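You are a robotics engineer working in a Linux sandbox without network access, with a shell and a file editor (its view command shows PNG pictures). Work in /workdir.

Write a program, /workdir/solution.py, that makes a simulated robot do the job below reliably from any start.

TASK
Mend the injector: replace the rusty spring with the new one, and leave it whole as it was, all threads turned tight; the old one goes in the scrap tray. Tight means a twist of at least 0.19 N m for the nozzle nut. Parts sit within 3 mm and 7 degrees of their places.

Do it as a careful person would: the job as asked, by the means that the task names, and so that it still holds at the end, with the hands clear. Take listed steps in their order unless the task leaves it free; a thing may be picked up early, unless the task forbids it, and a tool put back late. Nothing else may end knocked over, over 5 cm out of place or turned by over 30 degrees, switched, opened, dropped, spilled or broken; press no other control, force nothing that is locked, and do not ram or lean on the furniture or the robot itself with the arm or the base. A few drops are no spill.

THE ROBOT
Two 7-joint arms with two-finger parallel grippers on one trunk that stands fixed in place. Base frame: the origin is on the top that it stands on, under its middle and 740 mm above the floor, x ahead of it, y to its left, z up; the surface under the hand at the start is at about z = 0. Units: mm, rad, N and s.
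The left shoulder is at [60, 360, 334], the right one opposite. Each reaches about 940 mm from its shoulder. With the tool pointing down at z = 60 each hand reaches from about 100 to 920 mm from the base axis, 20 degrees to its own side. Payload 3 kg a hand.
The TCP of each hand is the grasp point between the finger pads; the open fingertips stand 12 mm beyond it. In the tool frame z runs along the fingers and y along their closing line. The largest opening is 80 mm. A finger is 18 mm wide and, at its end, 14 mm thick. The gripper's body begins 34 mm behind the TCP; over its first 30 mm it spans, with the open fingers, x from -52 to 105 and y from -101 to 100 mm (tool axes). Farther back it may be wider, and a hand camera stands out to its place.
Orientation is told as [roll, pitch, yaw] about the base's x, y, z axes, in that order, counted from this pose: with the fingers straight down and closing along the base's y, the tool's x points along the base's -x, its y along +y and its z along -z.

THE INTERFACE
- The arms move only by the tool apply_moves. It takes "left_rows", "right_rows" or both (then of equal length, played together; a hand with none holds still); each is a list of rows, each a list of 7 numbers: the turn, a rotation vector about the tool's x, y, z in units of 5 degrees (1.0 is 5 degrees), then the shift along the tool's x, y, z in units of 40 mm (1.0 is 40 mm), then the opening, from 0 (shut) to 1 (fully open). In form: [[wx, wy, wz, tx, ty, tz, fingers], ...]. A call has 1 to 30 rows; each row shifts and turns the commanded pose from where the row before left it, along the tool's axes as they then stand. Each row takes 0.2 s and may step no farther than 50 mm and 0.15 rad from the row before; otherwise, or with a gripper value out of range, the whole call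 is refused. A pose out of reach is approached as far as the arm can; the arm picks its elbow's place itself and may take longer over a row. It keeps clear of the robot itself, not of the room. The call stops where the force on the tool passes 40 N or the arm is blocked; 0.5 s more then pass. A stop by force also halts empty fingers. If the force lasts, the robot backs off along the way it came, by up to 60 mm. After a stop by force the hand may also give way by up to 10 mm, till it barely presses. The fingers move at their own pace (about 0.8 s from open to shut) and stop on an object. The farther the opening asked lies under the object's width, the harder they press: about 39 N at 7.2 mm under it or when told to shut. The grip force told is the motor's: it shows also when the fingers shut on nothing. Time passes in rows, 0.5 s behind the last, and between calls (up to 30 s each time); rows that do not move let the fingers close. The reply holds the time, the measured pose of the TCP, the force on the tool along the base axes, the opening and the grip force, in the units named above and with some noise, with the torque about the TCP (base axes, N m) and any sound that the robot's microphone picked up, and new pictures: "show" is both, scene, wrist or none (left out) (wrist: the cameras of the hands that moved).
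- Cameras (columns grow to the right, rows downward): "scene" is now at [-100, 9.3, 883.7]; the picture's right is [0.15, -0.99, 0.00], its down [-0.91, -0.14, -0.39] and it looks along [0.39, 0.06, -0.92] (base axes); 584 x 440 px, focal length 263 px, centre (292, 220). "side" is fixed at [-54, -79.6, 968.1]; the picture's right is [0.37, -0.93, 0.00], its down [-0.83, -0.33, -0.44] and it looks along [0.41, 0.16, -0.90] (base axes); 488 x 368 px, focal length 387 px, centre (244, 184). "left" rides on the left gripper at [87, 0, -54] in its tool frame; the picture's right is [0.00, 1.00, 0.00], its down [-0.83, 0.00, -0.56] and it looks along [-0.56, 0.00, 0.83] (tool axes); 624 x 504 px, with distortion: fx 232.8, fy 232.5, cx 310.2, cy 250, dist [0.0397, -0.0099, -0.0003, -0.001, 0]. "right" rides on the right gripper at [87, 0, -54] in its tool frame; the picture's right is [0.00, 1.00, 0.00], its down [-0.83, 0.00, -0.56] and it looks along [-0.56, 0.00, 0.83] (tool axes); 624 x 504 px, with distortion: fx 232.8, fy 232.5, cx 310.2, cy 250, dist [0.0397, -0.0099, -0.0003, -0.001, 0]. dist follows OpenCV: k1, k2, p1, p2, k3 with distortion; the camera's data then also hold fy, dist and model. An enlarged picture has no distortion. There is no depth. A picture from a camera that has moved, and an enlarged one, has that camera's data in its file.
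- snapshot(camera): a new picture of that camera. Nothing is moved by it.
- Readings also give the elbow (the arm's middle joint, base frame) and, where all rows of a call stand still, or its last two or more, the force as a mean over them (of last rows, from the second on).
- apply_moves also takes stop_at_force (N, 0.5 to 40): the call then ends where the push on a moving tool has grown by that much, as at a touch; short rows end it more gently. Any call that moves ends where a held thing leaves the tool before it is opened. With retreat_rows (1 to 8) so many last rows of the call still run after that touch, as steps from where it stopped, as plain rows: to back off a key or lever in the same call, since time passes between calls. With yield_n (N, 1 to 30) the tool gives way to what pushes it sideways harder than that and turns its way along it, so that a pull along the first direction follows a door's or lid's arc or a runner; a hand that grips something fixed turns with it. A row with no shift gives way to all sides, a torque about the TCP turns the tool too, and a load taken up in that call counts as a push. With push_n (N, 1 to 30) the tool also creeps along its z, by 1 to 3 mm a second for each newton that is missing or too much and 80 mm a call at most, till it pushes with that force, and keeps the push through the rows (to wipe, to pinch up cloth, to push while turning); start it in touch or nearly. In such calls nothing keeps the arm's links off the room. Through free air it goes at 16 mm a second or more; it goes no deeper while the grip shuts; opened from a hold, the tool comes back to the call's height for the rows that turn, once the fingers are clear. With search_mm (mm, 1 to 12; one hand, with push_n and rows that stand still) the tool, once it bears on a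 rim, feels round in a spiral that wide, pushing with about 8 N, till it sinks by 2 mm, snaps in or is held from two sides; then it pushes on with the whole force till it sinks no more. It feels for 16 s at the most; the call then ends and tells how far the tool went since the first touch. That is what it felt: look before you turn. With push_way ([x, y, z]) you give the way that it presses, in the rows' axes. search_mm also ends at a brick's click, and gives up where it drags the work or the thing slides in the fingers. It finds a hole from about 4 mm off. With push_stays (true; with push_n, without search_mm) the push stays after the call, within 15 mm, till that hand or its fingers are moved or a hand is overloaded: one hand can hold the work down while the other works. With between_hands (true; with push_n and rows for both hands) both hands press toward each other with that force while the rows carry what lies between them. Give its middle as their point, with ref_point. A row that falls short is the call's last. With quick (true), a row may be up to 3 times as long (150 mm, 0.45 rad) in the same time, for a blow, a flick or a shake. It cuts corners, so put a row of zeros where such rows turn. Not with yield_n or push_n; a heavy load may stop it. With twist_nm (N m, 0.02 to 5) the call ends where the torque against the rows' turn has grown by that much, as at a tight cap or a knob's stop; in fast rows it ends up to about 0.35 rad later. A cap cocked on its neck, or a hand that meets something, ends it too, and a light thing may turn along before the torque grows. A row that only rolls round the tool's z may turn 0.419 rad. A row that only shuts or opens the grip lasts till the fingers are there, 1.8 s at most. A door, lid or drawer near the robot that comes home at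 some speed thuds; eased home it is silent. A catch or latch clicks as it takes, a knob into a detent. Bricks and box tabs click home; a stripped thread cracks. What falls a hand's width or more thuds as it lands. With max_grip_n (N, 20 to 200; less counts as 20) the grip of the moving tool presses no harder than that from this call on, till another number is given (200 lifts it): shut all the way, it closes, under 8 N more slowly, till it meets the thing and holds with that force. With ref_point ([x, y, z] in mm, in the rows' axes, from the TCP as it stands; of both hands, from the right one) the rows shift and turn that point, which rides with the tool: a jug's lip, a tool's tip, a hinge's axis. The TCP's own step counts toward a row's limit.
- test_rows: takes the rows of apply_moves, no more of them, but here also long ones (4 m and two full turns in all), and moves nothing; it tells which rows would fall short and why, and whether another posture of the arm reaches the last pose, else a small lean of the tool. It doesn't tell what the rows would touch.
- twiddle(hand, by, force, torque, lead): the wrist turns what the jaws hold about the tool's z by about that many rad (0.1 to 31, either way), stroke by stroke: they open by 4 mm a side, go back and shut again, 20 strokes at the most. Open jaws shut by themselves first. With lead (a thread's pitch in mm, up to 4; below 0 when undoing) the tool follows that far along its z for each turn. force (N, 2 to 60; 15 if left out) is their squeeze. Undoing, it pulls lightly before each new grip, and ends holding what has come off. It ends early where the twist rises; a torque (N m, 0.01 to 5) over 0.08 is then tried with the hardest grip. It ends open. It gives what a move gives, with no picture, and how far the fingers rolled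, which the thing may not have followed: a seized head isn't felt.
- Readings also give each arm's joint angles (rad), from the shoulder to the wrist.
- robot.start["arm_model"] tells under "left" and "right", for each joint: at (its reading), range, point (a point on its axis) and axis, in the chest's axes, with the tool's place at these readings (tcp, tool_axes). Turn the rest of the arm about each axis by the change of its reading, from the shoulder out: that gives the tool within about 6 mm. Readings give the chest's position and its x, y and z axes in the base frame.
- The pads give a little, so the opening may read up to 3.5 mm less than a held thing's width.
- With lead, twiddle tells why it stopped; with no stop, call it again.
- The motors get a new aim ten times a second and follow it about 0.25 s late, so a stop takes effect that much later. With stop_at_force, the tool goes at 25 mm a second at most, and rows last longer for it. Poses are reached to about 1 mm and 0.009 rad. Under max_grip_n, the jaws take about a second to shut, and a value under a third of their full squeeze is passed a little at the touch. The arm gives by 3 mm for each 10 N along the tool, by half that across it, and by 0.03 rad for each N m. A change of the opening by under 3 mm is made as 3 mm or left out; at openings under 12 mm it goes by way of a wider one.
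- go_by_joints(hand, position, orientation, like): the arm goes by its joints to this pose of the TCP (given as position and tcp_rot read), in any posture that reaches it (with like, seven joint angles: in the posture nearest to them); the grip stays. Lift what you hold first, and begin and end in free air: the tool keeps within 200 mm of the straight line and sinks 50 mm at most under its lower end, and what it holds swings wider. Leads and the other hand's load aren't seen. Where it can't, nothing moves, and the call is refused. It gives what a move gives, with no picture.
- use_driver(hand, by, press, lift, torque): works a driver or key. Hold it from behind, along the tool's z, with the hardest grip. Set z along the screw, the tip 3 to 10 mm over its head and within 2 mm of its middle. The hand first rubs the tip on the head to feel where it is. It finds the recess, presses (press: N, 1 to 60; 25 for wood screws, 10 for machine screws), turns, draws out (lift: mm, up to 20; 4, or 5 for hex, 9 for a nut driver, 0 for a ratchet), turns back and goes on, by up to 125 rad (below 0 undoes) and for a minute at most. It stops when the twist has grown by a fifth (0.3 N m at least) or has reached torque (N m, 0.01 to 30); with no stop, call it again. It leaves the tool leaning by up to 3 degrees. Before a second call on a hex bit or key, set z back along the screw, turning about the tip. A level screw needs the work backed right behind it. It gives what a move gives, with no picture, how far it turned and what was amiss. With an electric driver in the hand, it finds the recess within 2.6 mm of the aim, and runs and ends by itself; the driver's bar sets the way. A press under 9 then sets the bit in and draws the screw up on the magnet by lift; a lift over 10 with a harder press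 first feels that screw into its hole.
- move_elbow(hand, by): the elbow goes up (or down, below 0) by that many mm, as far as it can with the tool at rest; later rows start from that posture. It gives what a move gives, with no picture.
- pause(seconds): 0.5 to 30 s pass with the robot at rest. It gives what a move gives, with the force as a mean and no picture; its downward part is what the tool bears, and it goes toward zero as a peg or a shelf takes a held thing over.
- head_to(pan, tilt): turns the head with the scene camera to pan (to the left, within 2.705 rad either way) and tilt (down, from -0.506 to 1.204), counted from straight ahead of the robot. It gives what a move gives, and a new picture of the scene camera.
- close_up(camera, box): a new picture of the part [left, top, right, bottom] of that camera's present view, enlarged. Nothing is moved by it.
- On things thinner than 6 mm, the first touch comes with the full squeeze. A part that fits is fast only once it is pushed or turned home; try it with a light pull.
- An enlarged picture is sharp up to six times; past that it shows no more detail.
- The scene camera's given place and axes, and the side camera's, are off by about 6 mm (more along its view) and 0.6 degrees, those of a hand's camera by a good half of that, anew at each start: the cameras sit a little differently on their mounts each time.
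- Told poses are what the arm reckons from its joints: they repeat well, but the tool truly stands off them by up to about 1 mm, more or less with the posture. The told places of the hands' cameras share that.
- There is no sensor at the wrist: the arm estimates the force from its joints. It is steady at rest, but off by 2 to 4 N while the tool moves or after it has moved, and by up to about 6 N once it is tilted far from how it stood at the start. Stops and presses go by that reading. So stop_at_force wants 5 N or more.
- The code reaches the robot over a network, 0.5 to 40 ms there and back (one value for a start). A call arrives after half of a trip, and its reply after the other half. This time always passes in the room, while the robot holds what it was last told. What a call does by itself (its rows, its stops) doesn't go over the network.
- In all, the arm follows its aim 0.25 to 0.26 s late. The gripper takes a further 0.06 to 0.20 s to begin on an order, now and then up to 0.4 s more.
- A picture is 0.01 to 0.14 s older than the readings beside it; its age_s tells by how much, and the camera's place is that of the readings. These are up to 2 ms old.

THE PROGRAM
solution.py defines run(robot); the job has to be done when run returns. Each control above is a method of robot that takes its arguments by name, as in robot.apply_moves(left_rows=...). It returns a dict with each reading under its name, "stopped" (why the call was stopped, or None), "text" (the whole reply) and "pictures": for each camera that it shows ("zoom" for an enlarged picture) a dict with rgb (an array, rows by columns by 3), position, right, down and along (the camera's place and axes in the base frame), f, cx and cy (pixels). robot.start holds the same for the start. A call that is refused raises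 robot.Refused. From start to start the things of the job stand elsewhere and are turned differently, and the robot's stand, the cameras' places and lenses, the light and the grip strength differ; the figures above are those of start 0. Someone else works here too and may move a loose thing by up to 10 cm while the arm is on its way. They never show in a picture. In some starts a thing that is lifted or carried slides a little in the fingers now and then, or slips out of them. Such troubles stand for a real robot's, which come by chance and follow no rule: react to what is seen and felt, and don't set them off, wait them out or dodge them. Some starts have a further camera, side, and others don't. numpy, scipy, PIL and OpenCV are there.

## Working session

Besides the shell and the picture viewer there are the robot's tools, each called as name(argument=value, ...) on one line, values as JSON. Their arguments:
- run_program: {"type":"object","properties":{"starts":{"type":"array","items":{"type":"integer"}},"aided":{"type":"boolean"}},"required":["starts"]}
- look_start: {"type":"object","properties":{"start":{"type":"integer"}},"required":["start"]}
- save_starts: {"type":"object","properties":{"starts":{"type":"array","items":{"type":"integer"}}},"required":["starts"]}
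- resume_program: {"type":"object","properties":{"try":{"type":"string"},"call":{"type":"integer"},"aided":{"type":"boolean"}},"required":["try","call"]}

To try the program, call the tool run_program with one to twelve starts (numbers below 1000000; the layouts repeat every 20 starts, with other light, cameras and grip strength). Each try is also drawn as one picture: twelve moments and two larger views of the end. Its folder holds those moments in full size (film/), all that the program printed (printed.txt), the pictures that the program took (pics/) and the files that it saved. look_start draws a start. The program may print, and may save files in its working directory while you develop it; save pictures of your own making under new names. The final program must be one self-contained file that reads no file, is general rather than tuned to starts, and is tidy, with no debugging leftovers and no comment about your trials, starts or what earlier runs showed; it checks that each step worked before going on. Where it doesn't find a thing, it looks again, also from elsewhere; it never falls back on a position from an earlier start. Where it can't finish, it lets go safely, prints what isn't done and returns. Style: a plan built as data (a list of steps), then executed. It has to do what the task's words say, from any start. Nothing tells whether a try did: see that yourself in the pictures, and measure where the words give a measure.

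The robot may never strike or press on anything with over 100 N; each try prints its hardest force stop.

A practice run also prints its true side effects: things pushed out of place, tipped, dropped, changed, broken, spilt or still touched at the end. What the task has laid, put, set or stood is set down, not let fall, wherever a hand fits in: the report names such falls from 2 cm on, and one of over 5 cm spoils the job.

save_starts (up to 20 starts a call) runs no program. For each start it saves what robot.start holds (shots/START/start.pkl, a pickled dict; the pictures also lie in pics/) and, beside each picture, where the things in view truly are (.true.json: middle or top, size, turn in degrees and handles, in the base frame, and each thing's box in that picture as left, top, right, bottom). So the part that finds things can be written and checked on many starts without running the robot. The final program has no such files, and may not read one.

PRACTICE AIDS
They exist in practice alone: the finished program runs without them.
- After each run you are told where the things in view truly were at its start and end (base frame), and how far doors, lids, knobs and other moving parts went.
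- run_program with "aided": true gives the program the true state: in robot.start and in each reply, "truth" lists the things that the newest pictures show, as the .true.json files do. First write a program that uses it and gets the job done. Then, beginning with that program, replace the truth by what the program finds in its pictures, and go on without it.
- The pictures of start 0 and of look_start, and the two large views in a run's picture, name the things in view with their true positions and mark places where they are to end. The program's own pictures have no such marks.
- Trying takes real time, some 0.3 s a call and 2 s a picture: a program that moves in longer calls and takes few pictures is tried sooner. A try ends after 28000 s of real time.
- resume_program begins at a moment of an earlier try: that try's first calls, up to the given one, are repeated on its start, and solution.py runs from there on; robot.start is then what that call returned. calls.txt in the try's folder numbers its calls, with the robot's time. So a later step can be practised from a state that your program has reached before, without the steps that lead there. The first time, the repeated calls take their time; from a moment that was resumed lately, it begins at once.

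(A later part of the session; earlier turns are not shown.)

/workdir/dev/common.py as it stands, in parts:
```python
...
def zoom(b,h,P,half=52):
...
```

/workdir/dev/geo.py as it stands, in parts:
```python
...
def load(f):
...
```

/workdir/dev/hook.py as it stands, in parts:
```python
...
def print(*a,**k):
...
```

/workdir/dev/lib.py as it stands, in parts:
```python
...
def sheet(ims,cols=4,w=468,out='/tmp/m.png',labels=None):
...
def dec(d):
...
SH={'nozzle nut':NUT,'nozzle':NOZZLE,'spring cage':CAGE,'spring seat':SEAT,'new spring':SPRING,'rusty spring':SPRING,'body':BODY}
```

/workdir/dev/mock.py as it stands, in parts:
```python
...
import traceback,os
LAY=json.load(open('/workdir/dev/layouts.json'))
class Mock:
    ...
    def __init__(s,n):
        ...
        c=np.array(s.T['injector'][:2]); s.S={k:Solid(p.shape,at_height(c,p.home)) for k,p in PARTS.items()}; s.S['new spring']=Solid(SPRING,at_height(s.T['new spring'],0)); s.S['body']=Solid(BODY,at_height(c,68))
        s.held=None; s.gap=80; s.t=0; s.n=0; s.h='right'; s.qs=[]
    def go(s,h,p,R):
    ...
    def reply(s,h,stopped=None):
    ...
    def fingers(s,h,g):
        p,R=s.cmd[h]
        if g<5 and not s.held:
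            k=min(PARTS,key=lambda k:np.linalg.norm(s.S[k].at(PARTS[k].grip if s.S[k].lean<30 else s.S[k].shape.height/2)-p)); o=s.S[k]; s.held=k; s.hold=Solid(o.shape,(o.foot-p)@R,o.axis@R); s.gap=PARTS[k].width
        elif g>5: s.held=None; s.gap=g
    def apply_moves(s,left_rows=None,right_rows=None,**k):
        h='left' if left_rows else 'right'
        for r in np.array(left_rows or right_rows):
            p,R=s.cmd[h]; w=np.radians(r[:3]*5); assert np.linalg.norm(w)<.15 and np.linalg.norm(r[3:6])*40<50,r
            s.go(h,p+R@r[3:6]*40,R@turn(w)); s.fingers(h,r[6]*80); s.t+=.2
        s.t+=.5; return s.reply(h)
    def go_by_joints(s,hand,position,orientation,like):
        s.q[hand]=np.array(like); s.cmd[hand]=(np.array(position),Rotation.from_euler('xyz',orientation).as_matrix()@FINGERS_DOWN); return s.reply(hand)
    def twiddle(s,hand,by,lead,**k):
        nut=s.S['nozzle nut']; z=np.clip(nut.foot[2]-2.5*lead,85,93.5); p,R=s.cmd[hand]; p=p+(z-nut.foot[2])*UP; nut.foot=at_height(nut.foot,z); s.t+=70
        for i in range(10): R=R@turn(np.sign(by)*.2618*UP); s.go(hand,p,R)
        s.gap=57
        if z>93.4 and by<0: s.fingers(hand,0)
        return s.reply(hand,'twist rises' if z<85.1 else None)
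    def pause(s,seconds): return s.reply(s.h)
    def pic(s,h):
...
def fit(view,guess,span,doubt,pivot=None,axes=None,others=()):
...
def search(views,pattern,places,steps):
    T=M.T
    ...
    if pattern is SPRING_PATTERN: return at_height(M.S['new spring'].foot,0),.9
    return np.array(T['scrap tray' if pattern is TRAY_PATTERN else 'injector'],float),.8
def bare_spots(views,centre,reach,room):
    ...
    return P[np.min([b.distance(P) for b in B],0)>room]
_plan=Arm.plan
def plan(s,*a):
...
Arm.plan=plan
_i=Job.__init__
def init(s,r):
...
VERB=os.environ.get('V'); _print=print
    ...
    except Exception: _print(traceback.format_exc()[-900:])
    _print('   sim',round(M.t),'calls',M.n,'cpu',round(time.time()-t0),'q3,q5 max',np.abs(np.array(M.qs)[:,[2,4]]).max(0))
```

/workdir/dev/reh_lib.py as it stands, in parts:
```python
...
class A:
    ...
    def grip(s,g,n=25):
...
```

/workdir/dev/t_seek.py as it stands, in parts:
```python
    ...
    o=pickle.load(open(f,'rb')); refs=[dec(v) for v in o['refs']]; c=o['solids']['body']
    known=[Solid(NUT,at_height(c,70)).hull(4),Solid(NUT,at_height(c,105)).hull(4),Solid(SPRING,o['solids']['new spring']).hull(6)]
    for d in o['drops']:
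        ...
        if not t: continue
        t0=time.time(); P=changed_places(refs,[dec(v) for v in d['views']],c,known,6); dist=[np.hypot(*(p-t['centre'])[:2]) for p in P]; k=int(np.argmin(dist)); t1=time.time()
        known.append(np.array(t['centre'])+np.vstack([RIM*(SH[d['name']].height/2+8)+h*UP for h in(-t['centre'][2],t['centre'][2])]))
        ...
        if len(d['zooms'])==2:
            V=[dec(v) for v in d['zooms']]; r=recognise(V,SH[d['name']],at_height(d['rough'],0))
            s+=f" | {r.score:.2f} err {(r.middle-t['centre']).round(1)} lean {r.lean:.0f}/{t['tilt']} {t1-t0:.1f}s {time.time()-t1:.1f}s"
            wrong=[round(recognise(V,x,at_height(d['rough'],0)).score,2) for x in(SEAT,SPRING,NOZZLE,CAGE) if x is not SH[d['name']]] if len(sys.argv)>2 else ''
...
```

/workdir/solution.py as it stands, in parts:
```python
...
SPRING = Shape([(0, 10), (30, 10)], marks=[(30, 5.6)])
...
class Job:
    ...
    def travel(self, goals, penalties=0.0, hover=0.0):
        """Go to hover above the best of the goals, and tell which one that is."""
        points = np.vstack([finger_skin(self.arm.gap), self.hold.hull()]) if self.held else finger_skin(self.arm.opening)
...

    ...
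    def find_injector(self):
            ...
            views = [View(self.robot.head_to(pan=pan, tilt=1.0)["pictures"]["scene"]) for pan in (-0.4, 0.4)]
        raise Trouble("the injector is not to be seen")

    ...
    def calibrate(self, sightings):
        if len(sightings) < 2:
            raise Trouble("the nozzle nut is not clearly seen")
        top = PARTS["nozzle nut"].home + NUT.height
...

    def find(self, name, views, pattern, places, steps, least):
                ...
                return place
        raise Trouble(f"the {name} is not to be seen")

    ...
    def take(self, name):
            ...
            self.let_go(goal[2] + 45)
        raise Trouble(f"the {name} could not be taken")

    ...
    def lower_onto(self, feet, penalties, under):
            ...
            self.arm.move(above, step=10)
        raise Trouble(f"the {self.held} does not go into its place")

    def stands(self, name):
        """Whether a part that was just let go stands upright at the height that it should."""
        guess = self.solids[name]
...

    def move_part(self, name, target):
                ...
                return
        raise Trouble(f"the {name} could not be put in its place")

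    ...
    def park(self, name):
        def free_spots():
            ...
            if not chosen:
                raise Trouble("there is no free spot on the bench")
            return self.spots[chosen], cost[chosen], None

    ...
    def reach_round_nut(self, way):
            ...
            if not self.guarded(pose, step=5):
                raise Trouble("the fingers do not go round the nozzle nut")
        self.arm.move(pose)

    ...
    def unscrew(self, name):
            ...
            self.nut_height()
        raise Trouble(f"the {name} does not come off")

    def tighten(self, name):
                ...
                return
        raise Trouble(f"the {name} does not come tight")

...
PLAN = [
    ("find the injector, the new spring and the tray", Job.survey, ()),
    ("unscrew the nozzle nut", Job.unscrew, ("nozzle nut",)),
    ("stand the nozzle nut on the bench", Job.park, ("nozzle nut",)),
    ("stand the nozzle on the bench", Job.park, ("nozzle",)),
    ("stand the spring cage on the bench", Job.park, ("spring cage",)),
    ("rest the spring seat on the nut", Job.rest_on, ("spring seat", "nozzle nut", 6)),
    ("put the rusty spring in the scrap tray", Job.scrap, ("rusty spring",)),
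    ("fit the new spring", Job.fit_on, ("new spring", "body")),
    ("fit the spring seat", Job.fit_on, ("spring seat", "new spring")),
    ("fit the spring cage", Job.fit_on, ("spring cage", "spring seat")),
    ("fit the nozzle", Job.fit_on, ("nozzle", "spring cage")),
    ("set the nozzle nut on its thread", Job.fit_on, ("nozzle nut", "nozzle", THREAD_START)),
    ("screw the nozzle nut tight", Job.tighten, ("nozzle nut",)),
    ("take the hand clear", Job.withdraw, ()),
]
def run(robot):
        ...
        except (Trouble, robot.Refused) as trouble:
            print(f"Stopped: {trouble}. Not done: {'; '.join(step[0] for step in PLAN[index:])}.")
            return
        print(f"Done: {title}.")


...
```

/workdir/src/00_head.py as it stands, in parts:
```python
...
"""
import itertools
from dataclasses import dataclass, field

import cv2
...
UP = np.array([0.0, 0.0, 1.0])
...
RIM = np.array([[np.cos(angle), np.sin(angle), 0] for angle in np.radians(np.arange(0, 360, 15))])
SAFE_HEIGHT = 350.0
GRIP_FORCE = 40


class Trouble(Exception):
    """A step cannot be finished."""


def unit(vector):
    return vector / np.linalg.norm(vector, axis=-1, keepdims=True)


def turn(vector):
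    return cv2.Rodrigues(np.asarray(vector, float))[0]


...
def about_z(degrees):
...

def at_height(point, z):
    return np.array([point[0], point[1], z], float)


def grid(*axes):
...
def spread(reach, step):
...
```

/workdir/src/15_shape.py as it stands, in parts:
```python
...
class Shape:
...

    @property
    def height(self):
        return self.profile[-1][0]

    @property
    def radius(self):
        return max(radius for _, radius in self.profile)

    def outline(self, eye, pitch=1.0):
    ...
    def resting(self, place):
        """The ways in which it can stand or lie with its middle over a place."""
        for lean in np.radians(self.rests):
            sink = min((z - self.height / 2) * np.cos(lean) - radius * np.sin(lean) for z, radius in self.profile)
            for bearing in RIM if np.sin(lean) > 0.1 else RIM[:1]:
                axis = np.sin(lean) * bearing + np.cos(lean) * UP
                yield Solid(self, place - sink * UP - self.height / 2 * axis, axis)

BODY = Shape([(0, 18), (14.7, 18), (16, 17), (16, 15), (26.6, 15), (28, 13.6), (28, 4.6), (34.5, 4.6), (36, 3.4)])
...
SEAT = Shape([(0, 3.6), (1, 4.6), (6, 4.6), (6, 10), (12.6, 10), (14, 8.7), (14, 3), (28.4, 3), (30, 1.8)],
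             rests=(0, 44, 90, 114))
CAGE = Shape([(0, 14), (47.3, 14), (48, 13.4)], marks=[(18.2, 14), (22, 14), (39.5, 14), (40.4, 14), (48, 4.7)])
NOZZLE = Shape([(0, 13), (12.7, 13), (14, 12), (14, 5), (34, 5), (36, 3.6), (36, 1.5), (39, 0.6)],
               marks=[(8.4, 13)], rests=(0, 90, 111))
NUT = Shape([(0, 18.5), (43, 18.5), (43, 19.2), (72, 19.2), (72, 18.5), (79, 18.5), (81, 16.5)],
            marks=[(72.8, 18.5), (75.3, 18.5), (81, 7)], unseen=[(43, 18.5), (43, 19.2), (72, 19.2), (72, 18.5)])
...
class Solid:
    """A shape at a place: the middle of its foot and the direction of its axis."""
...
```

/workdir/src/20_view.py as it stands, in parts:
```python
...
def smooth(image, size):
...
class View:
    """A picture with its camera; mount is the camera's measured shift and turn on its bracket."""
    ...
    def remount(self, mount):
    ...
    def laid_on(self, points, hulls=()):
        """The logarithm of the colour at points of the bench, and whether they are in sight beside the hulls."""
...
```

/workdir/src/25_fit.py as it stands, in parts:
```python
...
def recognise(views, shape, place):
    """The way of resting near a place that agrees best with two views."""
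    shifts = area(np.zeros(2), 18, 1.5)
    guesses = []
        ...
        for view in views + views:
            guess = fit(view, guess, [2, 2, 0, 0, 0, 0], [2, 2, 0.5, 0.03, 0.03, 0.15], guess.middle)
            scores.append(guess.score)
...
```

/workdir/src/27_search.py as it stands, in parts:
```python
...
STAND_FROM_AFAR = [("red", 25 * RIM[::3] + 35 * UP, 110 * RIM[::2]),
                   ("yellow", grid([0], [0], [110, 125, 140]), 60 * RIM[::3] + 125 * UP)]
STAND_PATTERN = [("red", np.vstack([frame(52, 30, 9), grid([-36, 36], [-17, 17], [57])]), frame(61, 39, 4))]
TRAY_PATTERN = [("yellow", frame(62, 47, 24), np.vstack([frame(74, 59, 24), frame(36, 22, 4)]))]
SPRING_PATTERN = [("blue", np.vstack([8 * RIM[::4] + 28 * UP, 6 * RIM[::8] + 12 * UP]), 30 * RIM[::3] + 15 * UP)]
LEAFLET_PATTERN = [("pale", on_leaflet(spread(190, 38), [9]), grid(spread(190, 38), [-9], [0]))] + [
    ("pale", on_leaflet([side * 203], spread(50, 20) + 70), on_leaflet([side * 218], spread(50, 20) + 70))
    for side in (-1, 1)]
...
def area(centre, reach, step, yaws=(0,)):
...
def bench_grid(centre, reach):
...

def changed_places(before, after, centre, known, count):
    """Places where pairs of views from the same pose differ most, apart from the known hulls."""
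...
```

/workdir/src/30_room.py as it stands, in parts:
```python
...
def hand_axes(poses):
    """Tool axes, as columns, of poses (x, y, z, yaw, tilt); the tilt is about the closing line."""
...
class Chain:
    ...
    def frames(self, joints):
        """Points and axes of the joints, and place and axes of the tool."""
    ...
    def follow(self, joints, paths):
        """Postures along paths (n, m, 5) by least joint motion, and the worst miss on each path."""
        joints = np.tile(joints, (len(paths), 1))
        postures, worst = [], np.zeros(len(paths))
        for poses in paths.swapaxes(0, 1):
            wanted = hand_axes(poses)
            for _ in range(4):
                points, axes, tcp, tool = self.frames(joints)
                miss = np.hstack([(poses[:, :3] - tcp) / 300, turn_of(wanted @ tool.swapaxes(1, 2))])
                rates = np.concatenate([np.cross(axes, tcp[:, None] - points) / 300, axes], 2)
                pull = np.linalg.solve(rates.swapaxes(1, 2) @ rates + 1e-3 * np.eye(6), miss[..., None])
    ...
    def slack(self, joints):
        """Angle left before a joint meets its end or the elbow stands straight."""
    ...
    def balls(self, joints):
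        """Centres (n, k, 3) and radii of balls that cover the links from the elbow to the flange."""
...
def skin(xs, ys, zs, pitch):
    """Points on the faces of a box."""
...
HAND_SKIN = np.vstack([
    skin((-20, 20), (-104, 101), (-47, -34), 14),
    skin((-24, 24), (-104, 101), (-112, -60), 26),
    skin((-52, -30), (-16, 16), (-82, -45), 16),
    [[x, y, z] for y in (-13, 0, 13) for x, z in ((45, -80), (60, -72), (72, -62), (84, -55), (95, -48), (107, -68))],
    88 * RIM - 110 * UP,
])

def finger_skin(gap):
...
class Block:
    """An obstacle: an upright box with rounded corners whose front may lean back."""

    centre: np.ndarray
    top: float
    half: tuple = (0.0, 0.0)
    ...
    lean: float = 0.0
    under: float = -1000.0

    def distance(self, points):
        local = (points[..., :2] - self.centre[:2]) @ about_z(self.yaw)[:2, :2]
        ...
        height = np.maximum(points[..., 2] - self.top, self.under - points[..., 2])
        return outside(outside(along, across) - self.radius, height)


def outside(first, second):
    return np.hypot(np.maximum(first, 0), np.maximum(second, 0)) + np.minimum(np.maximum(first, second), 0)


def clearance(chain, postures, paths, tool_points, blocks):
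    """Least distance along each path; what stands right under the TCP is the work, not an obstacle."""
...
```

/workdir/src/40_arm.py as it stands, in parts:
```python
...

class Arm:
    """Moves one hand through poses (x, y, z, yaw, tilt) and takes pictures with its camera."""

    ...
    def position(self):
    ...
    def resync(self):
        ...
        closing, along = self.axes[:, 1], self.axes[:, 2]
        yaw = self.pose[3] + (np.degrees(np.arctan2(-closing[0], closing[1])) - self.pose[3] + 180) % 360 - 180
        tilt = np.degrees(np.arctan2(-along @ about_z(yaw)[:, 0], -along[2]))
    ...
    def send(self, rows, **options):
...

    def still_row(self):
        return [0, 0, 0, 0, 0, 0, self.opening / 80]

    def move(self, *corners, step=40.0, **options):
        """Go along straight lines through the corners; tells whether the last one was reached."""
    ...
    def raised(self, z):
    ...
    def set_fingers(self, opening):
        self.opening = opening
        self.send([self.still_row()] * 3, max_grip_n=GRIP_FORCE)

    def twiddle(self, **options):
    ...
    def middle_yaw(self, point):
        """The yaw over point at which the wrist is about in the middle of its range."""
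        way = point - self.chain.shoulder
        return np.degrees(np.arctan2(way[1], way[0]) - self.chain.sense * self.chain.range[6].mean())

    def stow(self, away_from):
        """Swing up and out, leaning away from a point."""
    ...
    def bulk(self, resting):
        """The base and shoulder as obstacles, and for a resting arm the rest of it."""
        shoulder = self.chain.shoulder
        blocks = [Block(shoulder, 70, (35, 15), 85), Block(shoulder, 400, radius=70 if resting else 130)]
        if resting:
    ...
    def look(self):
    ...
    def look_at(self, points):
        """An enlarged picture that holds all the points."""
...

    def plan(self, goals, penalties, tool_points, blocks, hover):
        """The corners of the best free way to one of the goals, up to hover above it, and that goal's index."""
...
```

View /tmp/m.png

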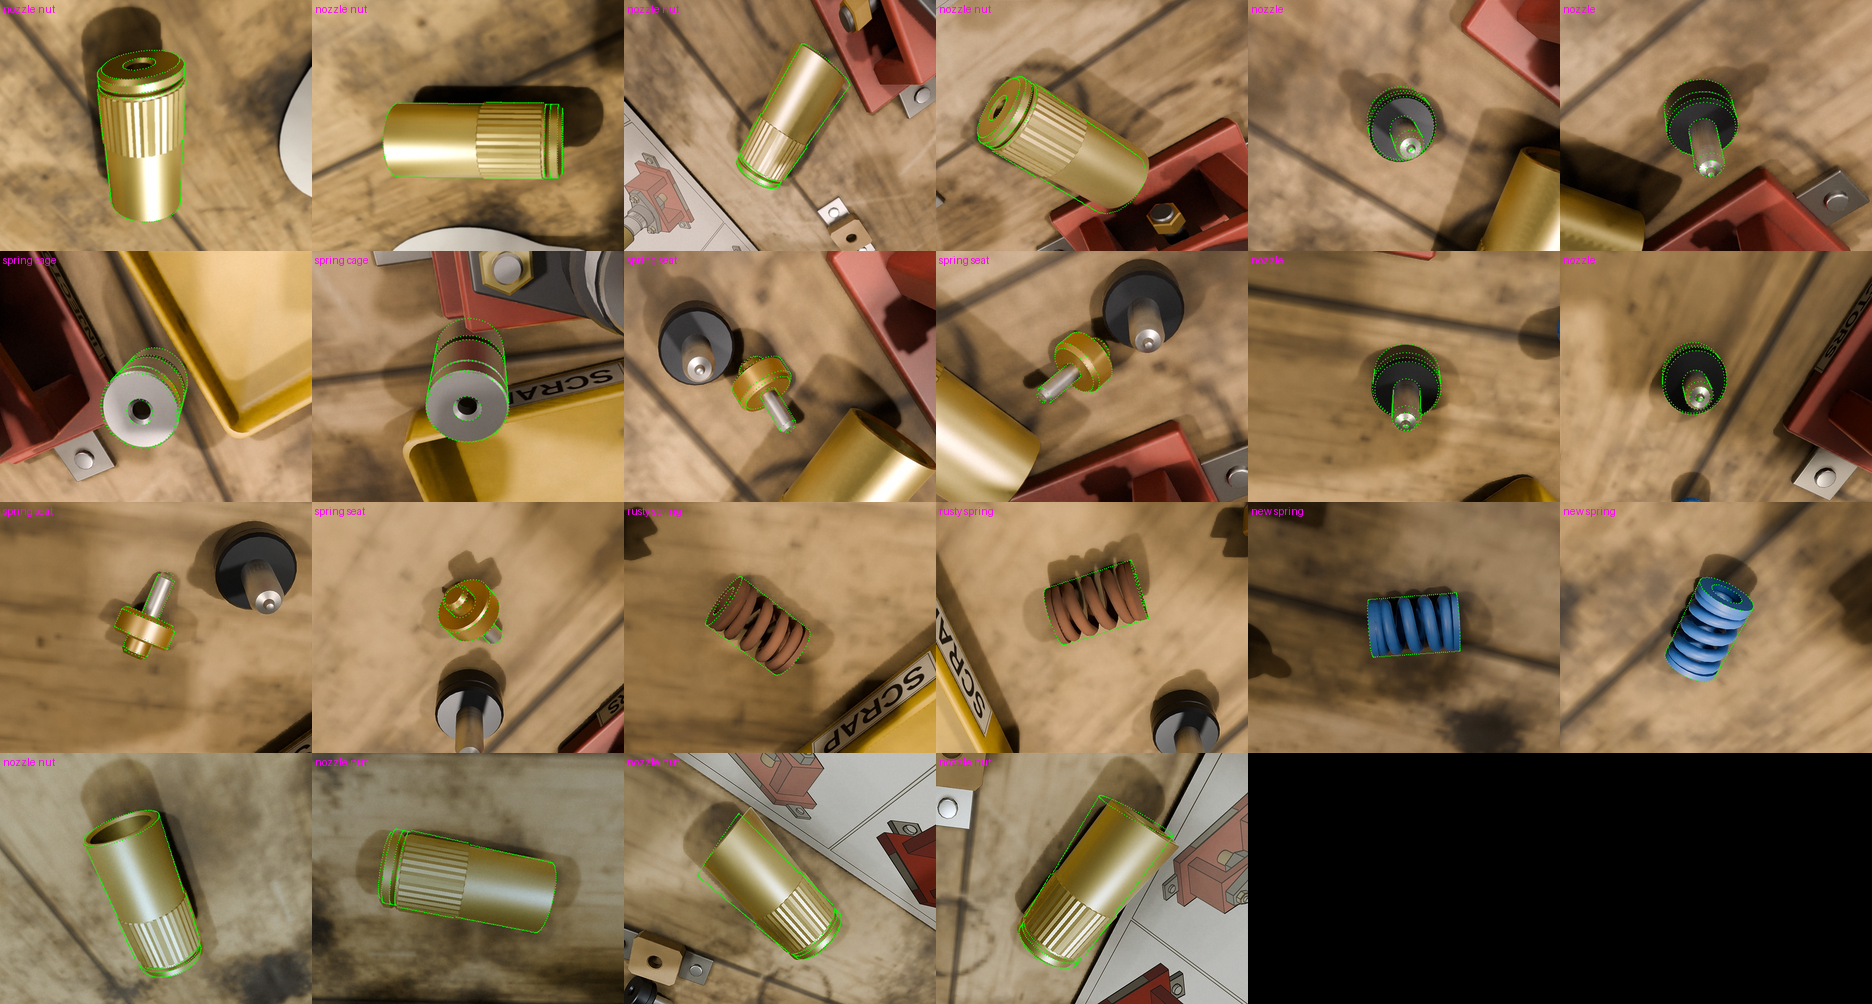

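```bash
cd /workdir && cat > /tmp/t2.py <<'E'
exec(open('/workdir/dev/lib.py').read())
ims=[]
for s,k in((0,0),(4,1),(15,3),(7,0)):
    o=pickle.load(open(f'runs/019_start{s}/drops.pkl','rb')); refs=[dec(v) for v in o['refs']]; c=o['solids']['body']; d=o['drops'][k]
    points=bench_grid(c,500)
    for old,new in zip(refs,[dec(v) for v in d['views']]):
        (a,sa),(b,sb)=old.laid_on(points),new.laid_on(points); ch=(b-a)*(sa&sb)[...,None]
        im=np.clip(128+ch*200,0,255).astype(np.uint8); p=(np.array(d['truth'][d['name']]['centre'][:2])-c[:2]+500)/2
        cv2.circle(im,(int(p[1]),int(p[0])),25,(0,255,0),1); ims.append(im)
sheet(ims,6,320)
E
python3 /tmp/t2.py
```

```text
(no output)
```

View /tmp/m.png

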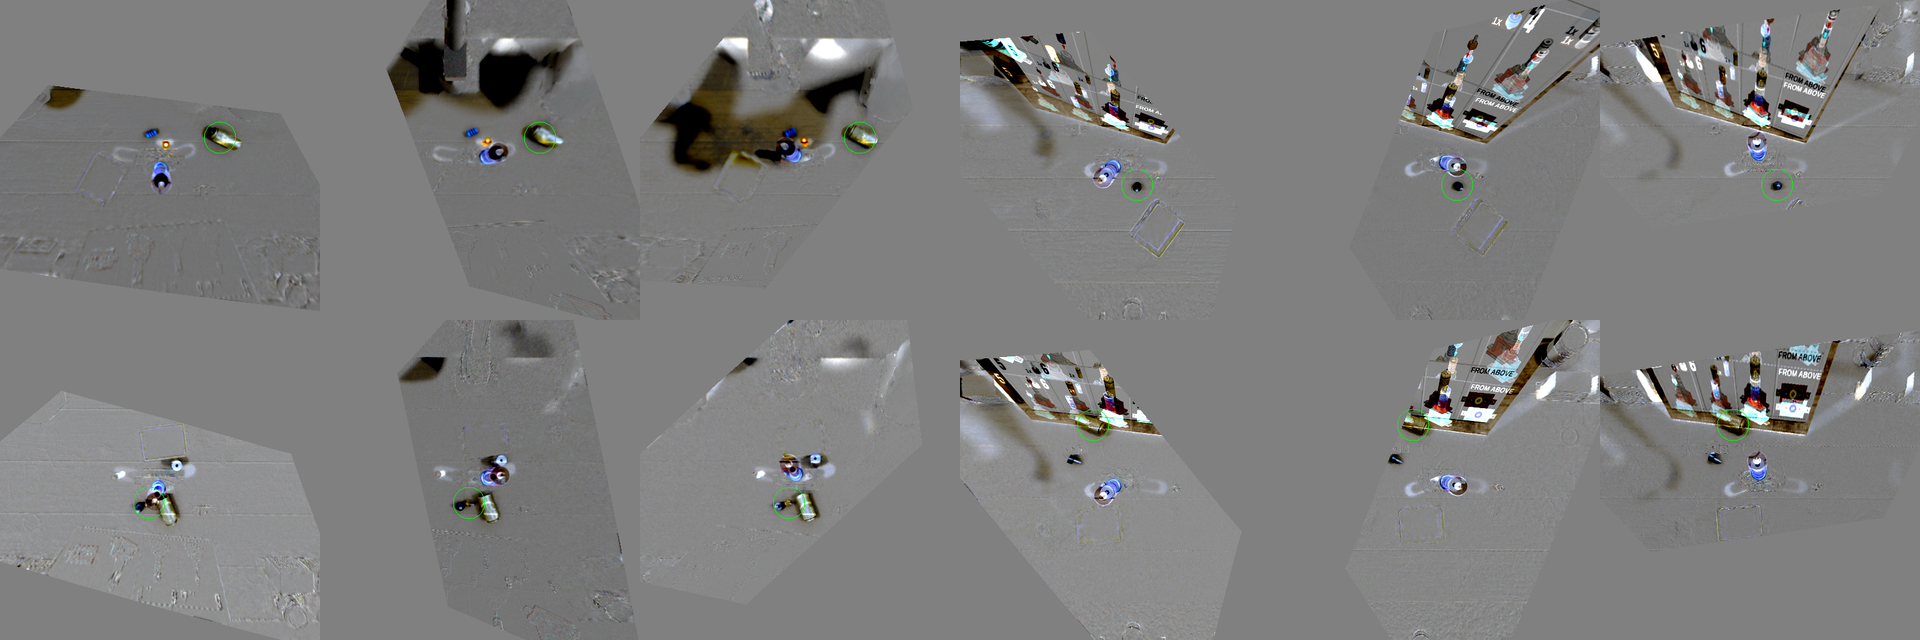

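```bash
cd /workdir && python3 - <<'E'
p='/workdir/src/27_search.py'; s=open(p).read()
i=s.index('def changed_places')
s=s[:i]+'''def changed_places(before, after, near, known, count):
    """Places where pairs of views from the same pose differ most, apart from the known hulls; near ones first."""
    points = bench_grid(near, 640)
    total, weight = np.zeros((2, *points.shape[:2]))
    for old, new in zip(before, after):
        (old_logs, old_seen), (new_logs, new_seen) = old.laid_on(points), new.laid_on(points, known)
        seen = old_seen & new_seen
        change = smooth(np.clip(new_logs - old_logs, -2, 2) * seen[..., None], 1.2)
        change -= cv2.medianBlur((change * 60 + 128.5).astype(np.uint8), 45) / 60 - 128 / 60
        size = np.abs(change[..., 1]) + 2.5 * np.abs(np.diff(change, axis=2)).sum(2)
        total += np.sqrt(np.minimum(size, 1.0)) * seen
        weight += seen
    distance = np.linalg.norm(points - at_height(near, 0), axis=2)
    scores = smooth(total / np.maximum(weight + 0.3, 1.0), 4) / (1 + distance / 600)
    places = []
    for _ in range(count):
        places.append(points.reshape(-1, 3)[scores.argmax()])
        scores[np.linalg.norm(points - places[-1], axis=2) < 32] = 0
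    return places
'''
open(p,'w').write(s)
p='/workdir/src/25_fit.py'; s=open(p).read()
s=s.replace("shifts = area(np.zeros(2), 18, 1.5)","shifts = area(np.zeros(2), 12 + shape.height / 3, 1.5)")
s=s.replace("[2, 2, 0, 0, 0, 0], [2, 2, 0.5, 0.03, 0.03, 0.15], guess.middle)","[2, 2, 0, 0, 0, 0.12], [2, 2, 0.5, 0.03, 0.03, 0.15], guess.middle)")
open(p,'w').write(s)
p='/workdir/src/30_room.py'; s=open(p).read()
s=s.replace('''        return outside(outside(along, across) - self.radius, height)
''','''        return outside(outside(along, across) - self.radius, height)

    def hull(self):
        corners = grid([-self.half[0], self.half[0]], [-self.half[1], self.half[1]], [0, self.top])
        corners[:, 1] += (corners[:, 1] < 0) * self.lean * corners[:, 2]
        return at_height(self.centre, 0) + corners @ about_z(self.yaw).T
''')
open(p,'w').write(s)
p='/workdir/dev/t_seek.py'; s=open(p).read()
s=s.replace("P=changed_places(refs,[dec(v) for v in d['views']],c,known,6)","L=d['truth']['leaflet']; P=changed_places(refs,[dec(v) for v in d['views']],d['at'],known+[Block(np.array(L['centre']),270,(215,101),yaw=L['yaw'],lean=.58).hull()],8)")
s=s.replace("at_height(d['rough'],0))\n","P[k] if dist[k]<25 else at_height(d['rough'],0))\n")
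open(p,'w').write(s)
E
python3 dev/t_seek.py 'runs/019*/drops.pkl'; ls runs/019_start4/pics | grep zoom | head -20 | tr '\n' ' '; grep -n "close_up" runs/019_start4/calls.txt | sed -n 8,14p
```

```text
start0 nozzle nut rank 2 off 15 | 0.69 err [ 0.2  0.6 -0.5] lean 90/90 0.5s 5.7s 
start15 nozzle nut rank 3 off 18 | 0.81 err [-0.3 -0.1 -0.4] lean 90/90 0.4s 4.8s 
start15 nozzle rank 0 off 2 | 0.78 err [-0.5 -0.2 -1.2] lean 0/0 0.4s 2.9s 
start15 spring cage rank 0 off 7 | 0.81 err [-0.1 -0.8  0.6] lean 0/0 0.4s 4.0s 
start15 spring seat rank 2 off 33 | 0.57 err [-0.2  0.1  0.2] lean 44/45 0.4s 2.5s 
start4 nozzle nut rank 6 off 2238
start4 nozzle rank 0 off 2 | 0.77 err [ 0.9  0.3 -1.1] lean 0/0 0.4s 3.1s 
start4 spring cage rank 1 off 436
start4 spring seat rank 0 off 8 | 0.58 err [-0.4  0.5 -0.4] lean 116/115 0.4s 2.5s 
start4 rusty spring rank 0 off 4 | 0.61 err [ 0.1 -0.8 -0.5] lean 90/90 0.4s 1.7s 
start4 new spring rank 4 off 140 | 0.61 err [ 0.9 -0.  -0.6] lean 90/90 0.5s 1.7s 
start6 nozzle nut rank 1 off 15 | 0.77 err [-0.2  0.2 -0.7] lean 90/90 0.4s 5.9s 
start7 nozzle nut rank 3 off 26 | 0.80 err [ 0.5  0.6 -0.4] lean 90/90 0.5s 5.2s 
010_zoom.json 010_zoom.png 013_zoom.json 013_zoom.png 017_zoom.json 017_zoom.png 019_zoom.json 019_zoom.png 022_zoom.json 022_zoom.png 024_zoom.json 024_zoom.png 031_zoom.json 031_zoom.png 039_zoom.json 039_zoom.png 047_zoom.json 047_zoom.png 050_zoom.json 050_zoom.png 31:31 168.1 s close_up
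37:37 183.3 s close_up
40:40 187.5 s close_up
43:43 191.7 s close_up
45:45 197.5 s close_up
50:50 205.1 s close_up
60:60 229.3 s close_up
```

```bash
cd /workdir && python3 - <<'E'
p='/workdir/src/27_search.py'; s=open(p).read()
s=s.replace("def changed_places(before, after, near, known, count):","def changed_places(before, after, near, known, size, count):")
s=s.replace('"""Places where pairs of views from the same pose differ most, apart from the known hulls; near ones first."""','"""Patches of about a size where views from the same poses differ most, leaving out the known hulls."""')
s=s.replace("astype(np.uint8), 45) / 60","astype(np.uint8), 2 * (size // 2) + 15) / 60")
s=s.replace("        size = np.abs(change[..., 1])","        amount = np.abs(change[..., 1])").replace("np.minimum(size, 1.0)","np.minimum(amount, 1.0)")
s=s.replace("1.0), 4) / (1 + distance","1.0), size / 9) / (1 + distance")
s=s.replace("axis=2) < 32] = 0","axis=2) < 20 + size / 3] = 0")
open(p,'w').write(s)
p='/workdir/dev/t_seek.py'; s=open(p).read()
s=s.replace(".hull()],8)",".hull()],SH[d['name']].height,8)").replace(",Solid(SPRING,o['solids']['new spring']).hull(6)]","]")
open(p,'w').write(s)
E
python3 dev/t_seek.py 'runs/019*/drops.pkl' | cut -c1-90; grep -l scene runs/019_start4/pics/*zoom.json | head; python3 - <<'E'
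exec(open('/workdir/dev/lib.py').read())
fs=[f for s in (4,7) for f in sorted(glob.glob(f'/workdir/runs/019_start{s}/pics/*zoom.json')) if json.load(open(f))['position'][2]>800]
print(fs); sheet([np.array(Image.open(f[:-4]+'png').convert('RGB')) for f in fs[:3]],3,500)
E
```

```text
start0 nozzle nut rank 0 off 8 | 0.69 err [ 0.2  0.6 -0.5] lean 90/90 0.6s 6.1s 
start15 nozzle nut rank 0 off 12 | 0.81 err [-0.3 -0.1 -0.4] lean 90/90 0.4s 5.4s 
start15 nozzle rank 0 off 2 | 0.78 err [-0.5 -0.2 -1.2] lean 0/0 0.5s 3.2s 
start15 spring cage rank 0 off 7 | 0.81 err [-0.1 -0.8  0.6] lean 0/0 0.5s 4.1s 
start15 spring seat rank 3 off 30 | 0.57 err [-0.2  0.1  0.2] lean 44/45 0.4s 2.5s 
start4 nozzle nut rank 6 off 2228
start4 nozzle rank 0 off 2 | 0.77 err [ 0.9  0.3 -1.1] lean 0/0 0.4s 2.7s 
start4 spring cage rank 5 off 438
start4 spring seat rank 0 off 8 | 0.58 err [-0.4  0.5 -0.4] lean 116/115 0.4s 2.4s 
start4 rusty spring rank 0 off 4 | 0.61 err [ 0.1 -0.8 -0.5] lean 90/90 0.4s 1.5s 
start4 new spring rank 0 off 10 | 0.61 err [ 0.9 -0.  -0.6] lean 90/90 0.3s 1.6s 
start6 nozzle nut rank 0 off 8 | 0.77 err [-0.2  0.2 -0.7] lean 90/90 0.4s 5.3s 
start7 nozzle nut rank 0 off 22 | 0.80 err [ 0.5  0.6 -0.4] lean 90/90 0.4s 4.7s 
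['/workdir/runs/019_start4/pics/047_zoom.json', '/workdir/runs/019_start4/pics/050_zoom.json', '/workdir/runs/019_start4/pics/054_zoom.json', '/workdir/runs/019_start7/pics/047_zoom.json', '/workdir/runs/019_start7/pics/050_zoom.json', '/workdir/runs/019_start7/pics/053_zoom.json']
```

View /tmp/m.png

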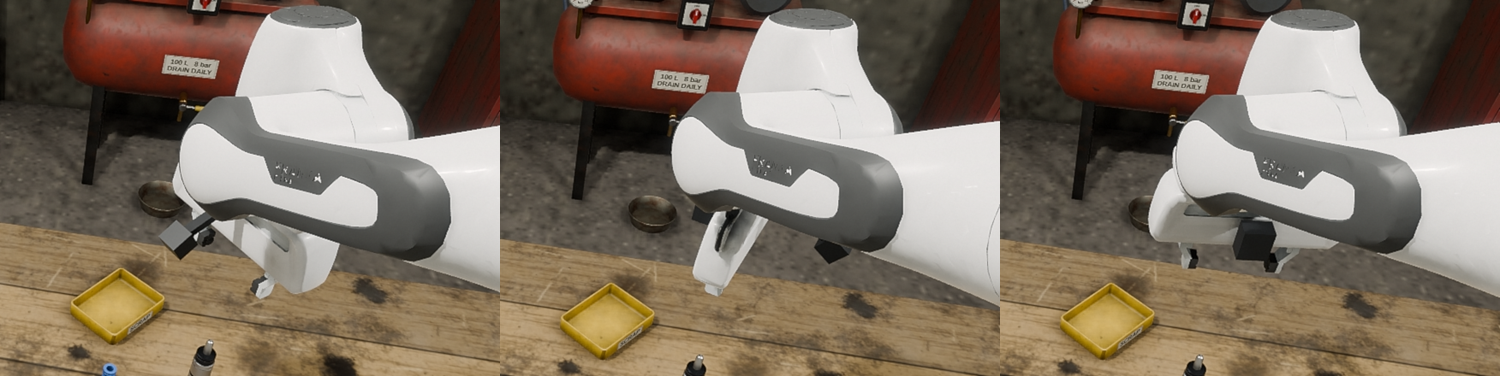

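```bash
cd /workdir && python3 - <<'E'
p='/workdir/src/00_head.py'; s=open(p).read()
s=s.replace('''    """A step cannot be finished."""
''','''    """A step cannot be finished."""


class Lost(Trouble):
    """A part is not where it was believed to be."""


class NoWay(Trouble):
    """The arm cannot get there without touching something."""
''')
s=s.replace('''def at_height(''','''def bearing_of(vector):
    return np.degrees(np.arctan2(vector[..., 1], vector[..., 0]))


def wrapped(degrees):
    return (degrees + 180) % 360 - 180


def apart(points, point):
    """Distance as seen from above."""
    return np.linalg.norm(points[..., :2] - point[..., :2], axis=-1)


def at_height(''')
s=s.replace("GRIP_FORCE = 40\n","")
open(p,'w').write(s)

p='/workdir/src/30_room.py'; s=open(p).read()
s=s.replace("    88 * RIM - 110 * UP,\n","    skin((-34, 34), (-90, 90), (-150, -110), 30),\n    48 * RIM[::2] - 105 * UP,\n")
s=s.replace('''    """An obstacle: an upright box with rounded corners whose front may lean back."""''','''    """An obstacle: an upright box with rounded corners whose front may lean back.

    The hand may go straight down into one that is marked as work.
    """''')
s=s.replace("    under: float = -1000.0\n","    under: float = -1000.0\n    work: bool = False\n")
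s=s.replace('''    def hull(self):
        corners''','''    def covers(self, points):
        return self.distance(points * [1, 1, 0]) < 0

    def hull(self):
        corners''')
i=s.index("def clearance(")
s=s[:i]+'''def clearance(chain, postures, paths, tool_points, blocks, upright):
    """Least distance of the arm, the hand and its load from the bench and the blocks along each path."""
    poses = paths.reshape(-1, 5)
    centres, radii = chain.balls(postures.reshape(-1, 7))
    points = np.hstack([centres, poses[:, None, :3] + np.vstack([HAND_SKIN, tool_points]) @ hand_axes(poses).swapaxes(1, 2)])
    radii = np.pad(radii, (0, points.shape[1] - len(radii)))
    lowest = points[..., 2] - radii
    least = lowest[:, :-len(tool_points) if upright else None].min(1)
    for block in blocks:
        near = lowest < block.top + 35
        near[:, len(centres[0]):] &= (block.distance(poses[:, :3]) < 220)[:, None]
        if upright and block.work:
            near[block.covers(poses[:, :3])] = False
        rows, columns = np.nonzero(near)
        np.minimum.at(least, rows, block.distance(points[rows, columns]) - radii[columns])
    return least.reshape(paths.shape[:2]).min(1)


def crowding(distance):
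    return 400 / np.clip(distance + 2, 1, 37) - 400 / 37


def routes(start, goals, hover, height):
    """Corners of ways that go straight up to at least the height, across, and straight down to each goal."""
    corners = np.stack([np.tile(start, (len(goals), 1))] * 2 + [goals] * 2, 1)
    corners[:, 2, 2] += hover
    corners[:, 1:3, 2] = np.maximum(corners[:, 1:3, 2], height)
    return corners


def legs_of(corners):
    return [np.linspace(corners[:, leg], corners[:, leg + 1], count + 1)[1:].swapaxes(0, 1)
            for leg, count in enumerate((6, 20, 9))]
'''
s=s.replace('''        """Postures along paths (n, m, 5) by least joint motion, and the worst miss on each path."""
        joints = np.tile(joints, (len(paths), 1))
''','''        """Postures along paths (n, m, 5) by least joint motion, and the worst miss on each path."""
        joints = np.broadcast_to(joints, (len(paths), 7))
''')
s=s.replace("for _ in range(4):\n                points, axes","for _ in range(6):\n                points, axes")
s=s.replace('''                rates = np.concatenate([np.cross(axes, tcp''','''                if np.quantile(np.abs(miss).max(1), 0.9) < 1e-3:
                    break
                rates = np.concatenate([np.cross(axes, tcp''')
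open(p,'w').write(s)

p='/workdir/src/40_arm.py'; s=open(p).read()
i=s.index("    def plan(self")
s=s[:i]+'''    def rate(self, goals, penalties, tool_points, blocks, hover):
        """The cost of the best free way to each goal, infinite where there is none, and that way's corners."""
        costs, best = np.full(len(goals), np.inf), np.zeros((len(goals), 4, 5))
        least_slack = np.clip(self.chain.slack(self.joints) - 0.06, 0.0, 0.12)
        floor = min(self.pose[2], goals[:, 2].min() + hover)
        for height in [floor] + [height for height in range(70, 400, 60) if height > floor + 15]:
            chosen = np.nonzero(penalties + 0.04 * (height - floor) < costs.min() + 25)[0]
            ways = routes(self.pose, goals[chosen], hover, height)
            cost = (penalties[chosen] + 0.01 * np.abs(ways[:, 3, 3] - self.pose[3])
                    + 0.04 * (ways[:, 1:3, 2].mean(1) - floor))
            joints = np.tile(self.joints, (len(chosen), 1))
            for leg, needed in enumerate((-np.inf, 8, 2.5)):
                if not len(chosen):
                    break
                paths = legs_of(ways)[leg]
                postures, miss = self.chain.follow(joints, paths)
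                room = clearance(self.chain, postures, paths, tool_points, blocks, upright=leg != 1)
                fine = (miss < 3) & (self.chain.slack(postures).min(1) > least_slack) & (room > needed)
                cost += crowding(np.maximum(room, 3))
                chosen, ways, cost, joints = chosen[fine], ways[fine], cost[fine], postures[fine, -1]
            cost += 60 * np.maximum(0.45 - self.chain.slack(joints), 0) + 2 * np.abs(joints[:, 6] - self.chain.range[6].mean())
            better = cost < costs[chosen]
            costs[chosen[better]], best[chosen[better]] = cost[better], ways[better]
        return costs, best
'''
s=s.replace('''        self.send([self.still_row()] * 3, max_grip_n=GRIP_FORCE)
''','''        self.send([[0, 0, 0, 0, 0, 0, opening / 80]] * 3, max_grip_n=GRIP_FORCE)

    def raise_elbow(self):
        """Bring an elbow that has drifted aside back over the line from the shoulder to the wrist."""
        shoulder, elbow, wrist = self.chain.frames(self.joints[None])[0][0, [0, 3, 5]]
        if abs((elbow - shoulder) @ unit(np.cross(UP, wrist - shoulder))) > 70:
            self.reply = self.robot.move_elbow(hand=self.hand, by=200)
''')
s=s.replace('''    def still_row(self):
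        return [0, 0, 0, 0, 0, 0, self.opening / 80]

''','')
s=s.replace("class Arm:\n","GRIP_FORCE = 40\n\n\nclass Arm:\n")
s=s.replace('''        way = point - self.chain.shoulder
        return np.degrees(np.arctan2(way[1], way[0]) - self.chain.sense * self.chain.range[6].mean())
''','''        return bearing_of(point - self.chain.shoulder) - np.degrees(self.chain.sense * self.chain.range[6].mean())

    def within_wrist(self, poses):
        """The same poses, with yaws that lie within half a turn of the wrist's middle."""
        middle = self.middle_yaw(poses[:, :3])
        return np.column_stack([poses[:, :3], middle + wrapped(poses[:, 3] - middle), poses[:, 4]])
''')
s=s.replace("yaw = self.pose[3] + (np.degrees(np.arctan2(-closing[0], closing[1])) - self.pose[3] + 180) % 360 - 180","yaw = self.pose[3] + wrapped(bearing_of(closing) - 90 - self.pose[3])")
s=s.replace("blocks = [Block(shoulder, 70, (35, 15), 85), Block(shoulder, 400, radius=70 if resting else 130)]",
 "blocks = [Block(shoulder - [40, 0, 0], 25, (40, 10), 80), Block(shoulder, 140, radius=72),\n                  Block(shoulder, 400, radius=63 if resting else 130)]")
open(p,'w').write(s)
E
cat > src/50_job.py <<'E'


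# ---------------------------------------------------------------- the job

@dataclass
class Part:
    """A part of the injector; heights are counted from its foot."""

    shape: Shape
    home: float         # height of its foot in the injector
    grip: float         # where the TCP goes when it stands
    side_grip: float    # where the TCP goes when it lies
    slant: float = 65   # how far the fingers may be off its axis when it is fitted

    @property
    def width(self):
        return 2 * self.shape.radius


PARTS = {
    "rusty spring": Part(SPRING, 96, 24, 15),
    "new spring": Part(SPRING, 96, 27, 22),
    "spring seat": Part(SEAT, 120, 19.5, 12, slant=22),
    "spring cage": Part(CAGE, 96, 38, 30),
    "nozzle": Part(NOZZLE, 144, 15, 17),
    "nozzle nut": Part(NUT, 85, 70, 62),
}
BODY_FOOT, THREAD_START, THREAD_PITCH = 68, 91.3, 1.25
TIGHTENING_TORQUE = 0.4
TRAY_FLOOR = 4
SEEN = 0.42
FIRM = 1e-3


def stand_blocks(centre, yaw):
    """The stand, with the injector's inlet on the side that its yaw points to."""
    sizes = [(10, (35, 57)), (6, (13, 79)), (59, (23, 45)), (77, (10, 42)), (69, (22, 22))]
    inlet = Block(centre + 20 * about_z(yaw)[:, 0], 52, (17, 9), yaw=yaw)
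    return [Block(centre, top, half, yaw=yaw) for top, half in sizes] + [inlet]


def tray_blocks(tray):
    walls = [((x, y), (5, 55) if x else (70, 5)) for x, y in ((-64, 0), (64, 0), (0, -49), (0, 49))]
    return [tray] + [Block(tray.centre + about_z(tray.yaw)[:, :2] @ at, tray.top, half, yaw=tray.yaw) for at, half in walls]


def block_round(solid):
    way = solid.top - solid.middle
    return Block(solid.middle, solid.hull()[:, 2].max(), (np.hypot(*way[:2]), 0), solid.shape.radius, bearing_of(way), work=True)


class Job:
    def __init__(self, robot):
        self.robot = robot
        self.arm = None
        self.fixed, self.leaflet, self.tray = [], None, None
        self.solids = {}        # where each part last rested
        self.overviews = []     # poses of the hand, with what its camera saw there at the outset
        self.spots = None       # bare places on the bench
        self.held = None        # the name of the part in the fingers
        self.hold = None        # and that part in the tool's frame

    # ------------------------------------------------------------ getting about

    def blocks(self):
        return (self.fixed + ([self.leaflet] if self.leaflet else []) + (tray_blocks(self.tray) if self.tray else [])
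                + [block_round(solid) for name, solid in self.solids.items() if name != self.held])

    def tool_points(self):
        return np.vstack([finger_skin(self.arm.gap), self.hold.hull()]) if self.held else finger_skin(self.arm.opening)

    def go(self, *corners, **options):
        """Move the hand; tells whether it got there, and notices a part that leaves the fingers."""
        arrived = self.arm.move(*corners, **options)
        if self.held and self.arm.gap < 2:
            raise Lost(f"the {self.held} has left the fingers")
        return arrived

    def guarded(self, goal, step=2.5, force=9):
        return self.go(goal, step=step, stop_at_force=force)

    def travel(self, goals, penalties=0.0, hover=0.0):
        """Go to hover above the best of the goals, and tell which one that is."""
        for attempt in range(2):
            self.arm.raise_elbow()
            costs, ways = self.arm.rate(goals, penalties + np.zeros(len(goals)), self.tool_points(), self.blocks(), hover)
            index = costs.argmin()
            if costs[index] == np.inf:
                raise NoWay("there is no free way for the arm")
            if self.go(*ways[index, 1:3], goals[index] + [0, 0, hover, 0, 0], step=20 if self.held else 40):
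                return index
        raise NoWay(f"the arm is held up on its way ({self.arm.reply['stopped']})")

    def yaws(self, point, step=15):
        return self.arm.middle_yaw(point) + spread(150, step)

    def hover_over(self, point, turn_by, leeway):
        """Bring the TCP to about a point, with the wrist turned by about so much from its middle."""
        shifts = spread(leeway, max(leeway, 1))
        changes = grid(shifts, shifts, [0, leeway], spread(45, 15), [0])
        self.travel(np.array([*point, self.arm.middle_yaw(point) + turn_by, 0]) + changes,
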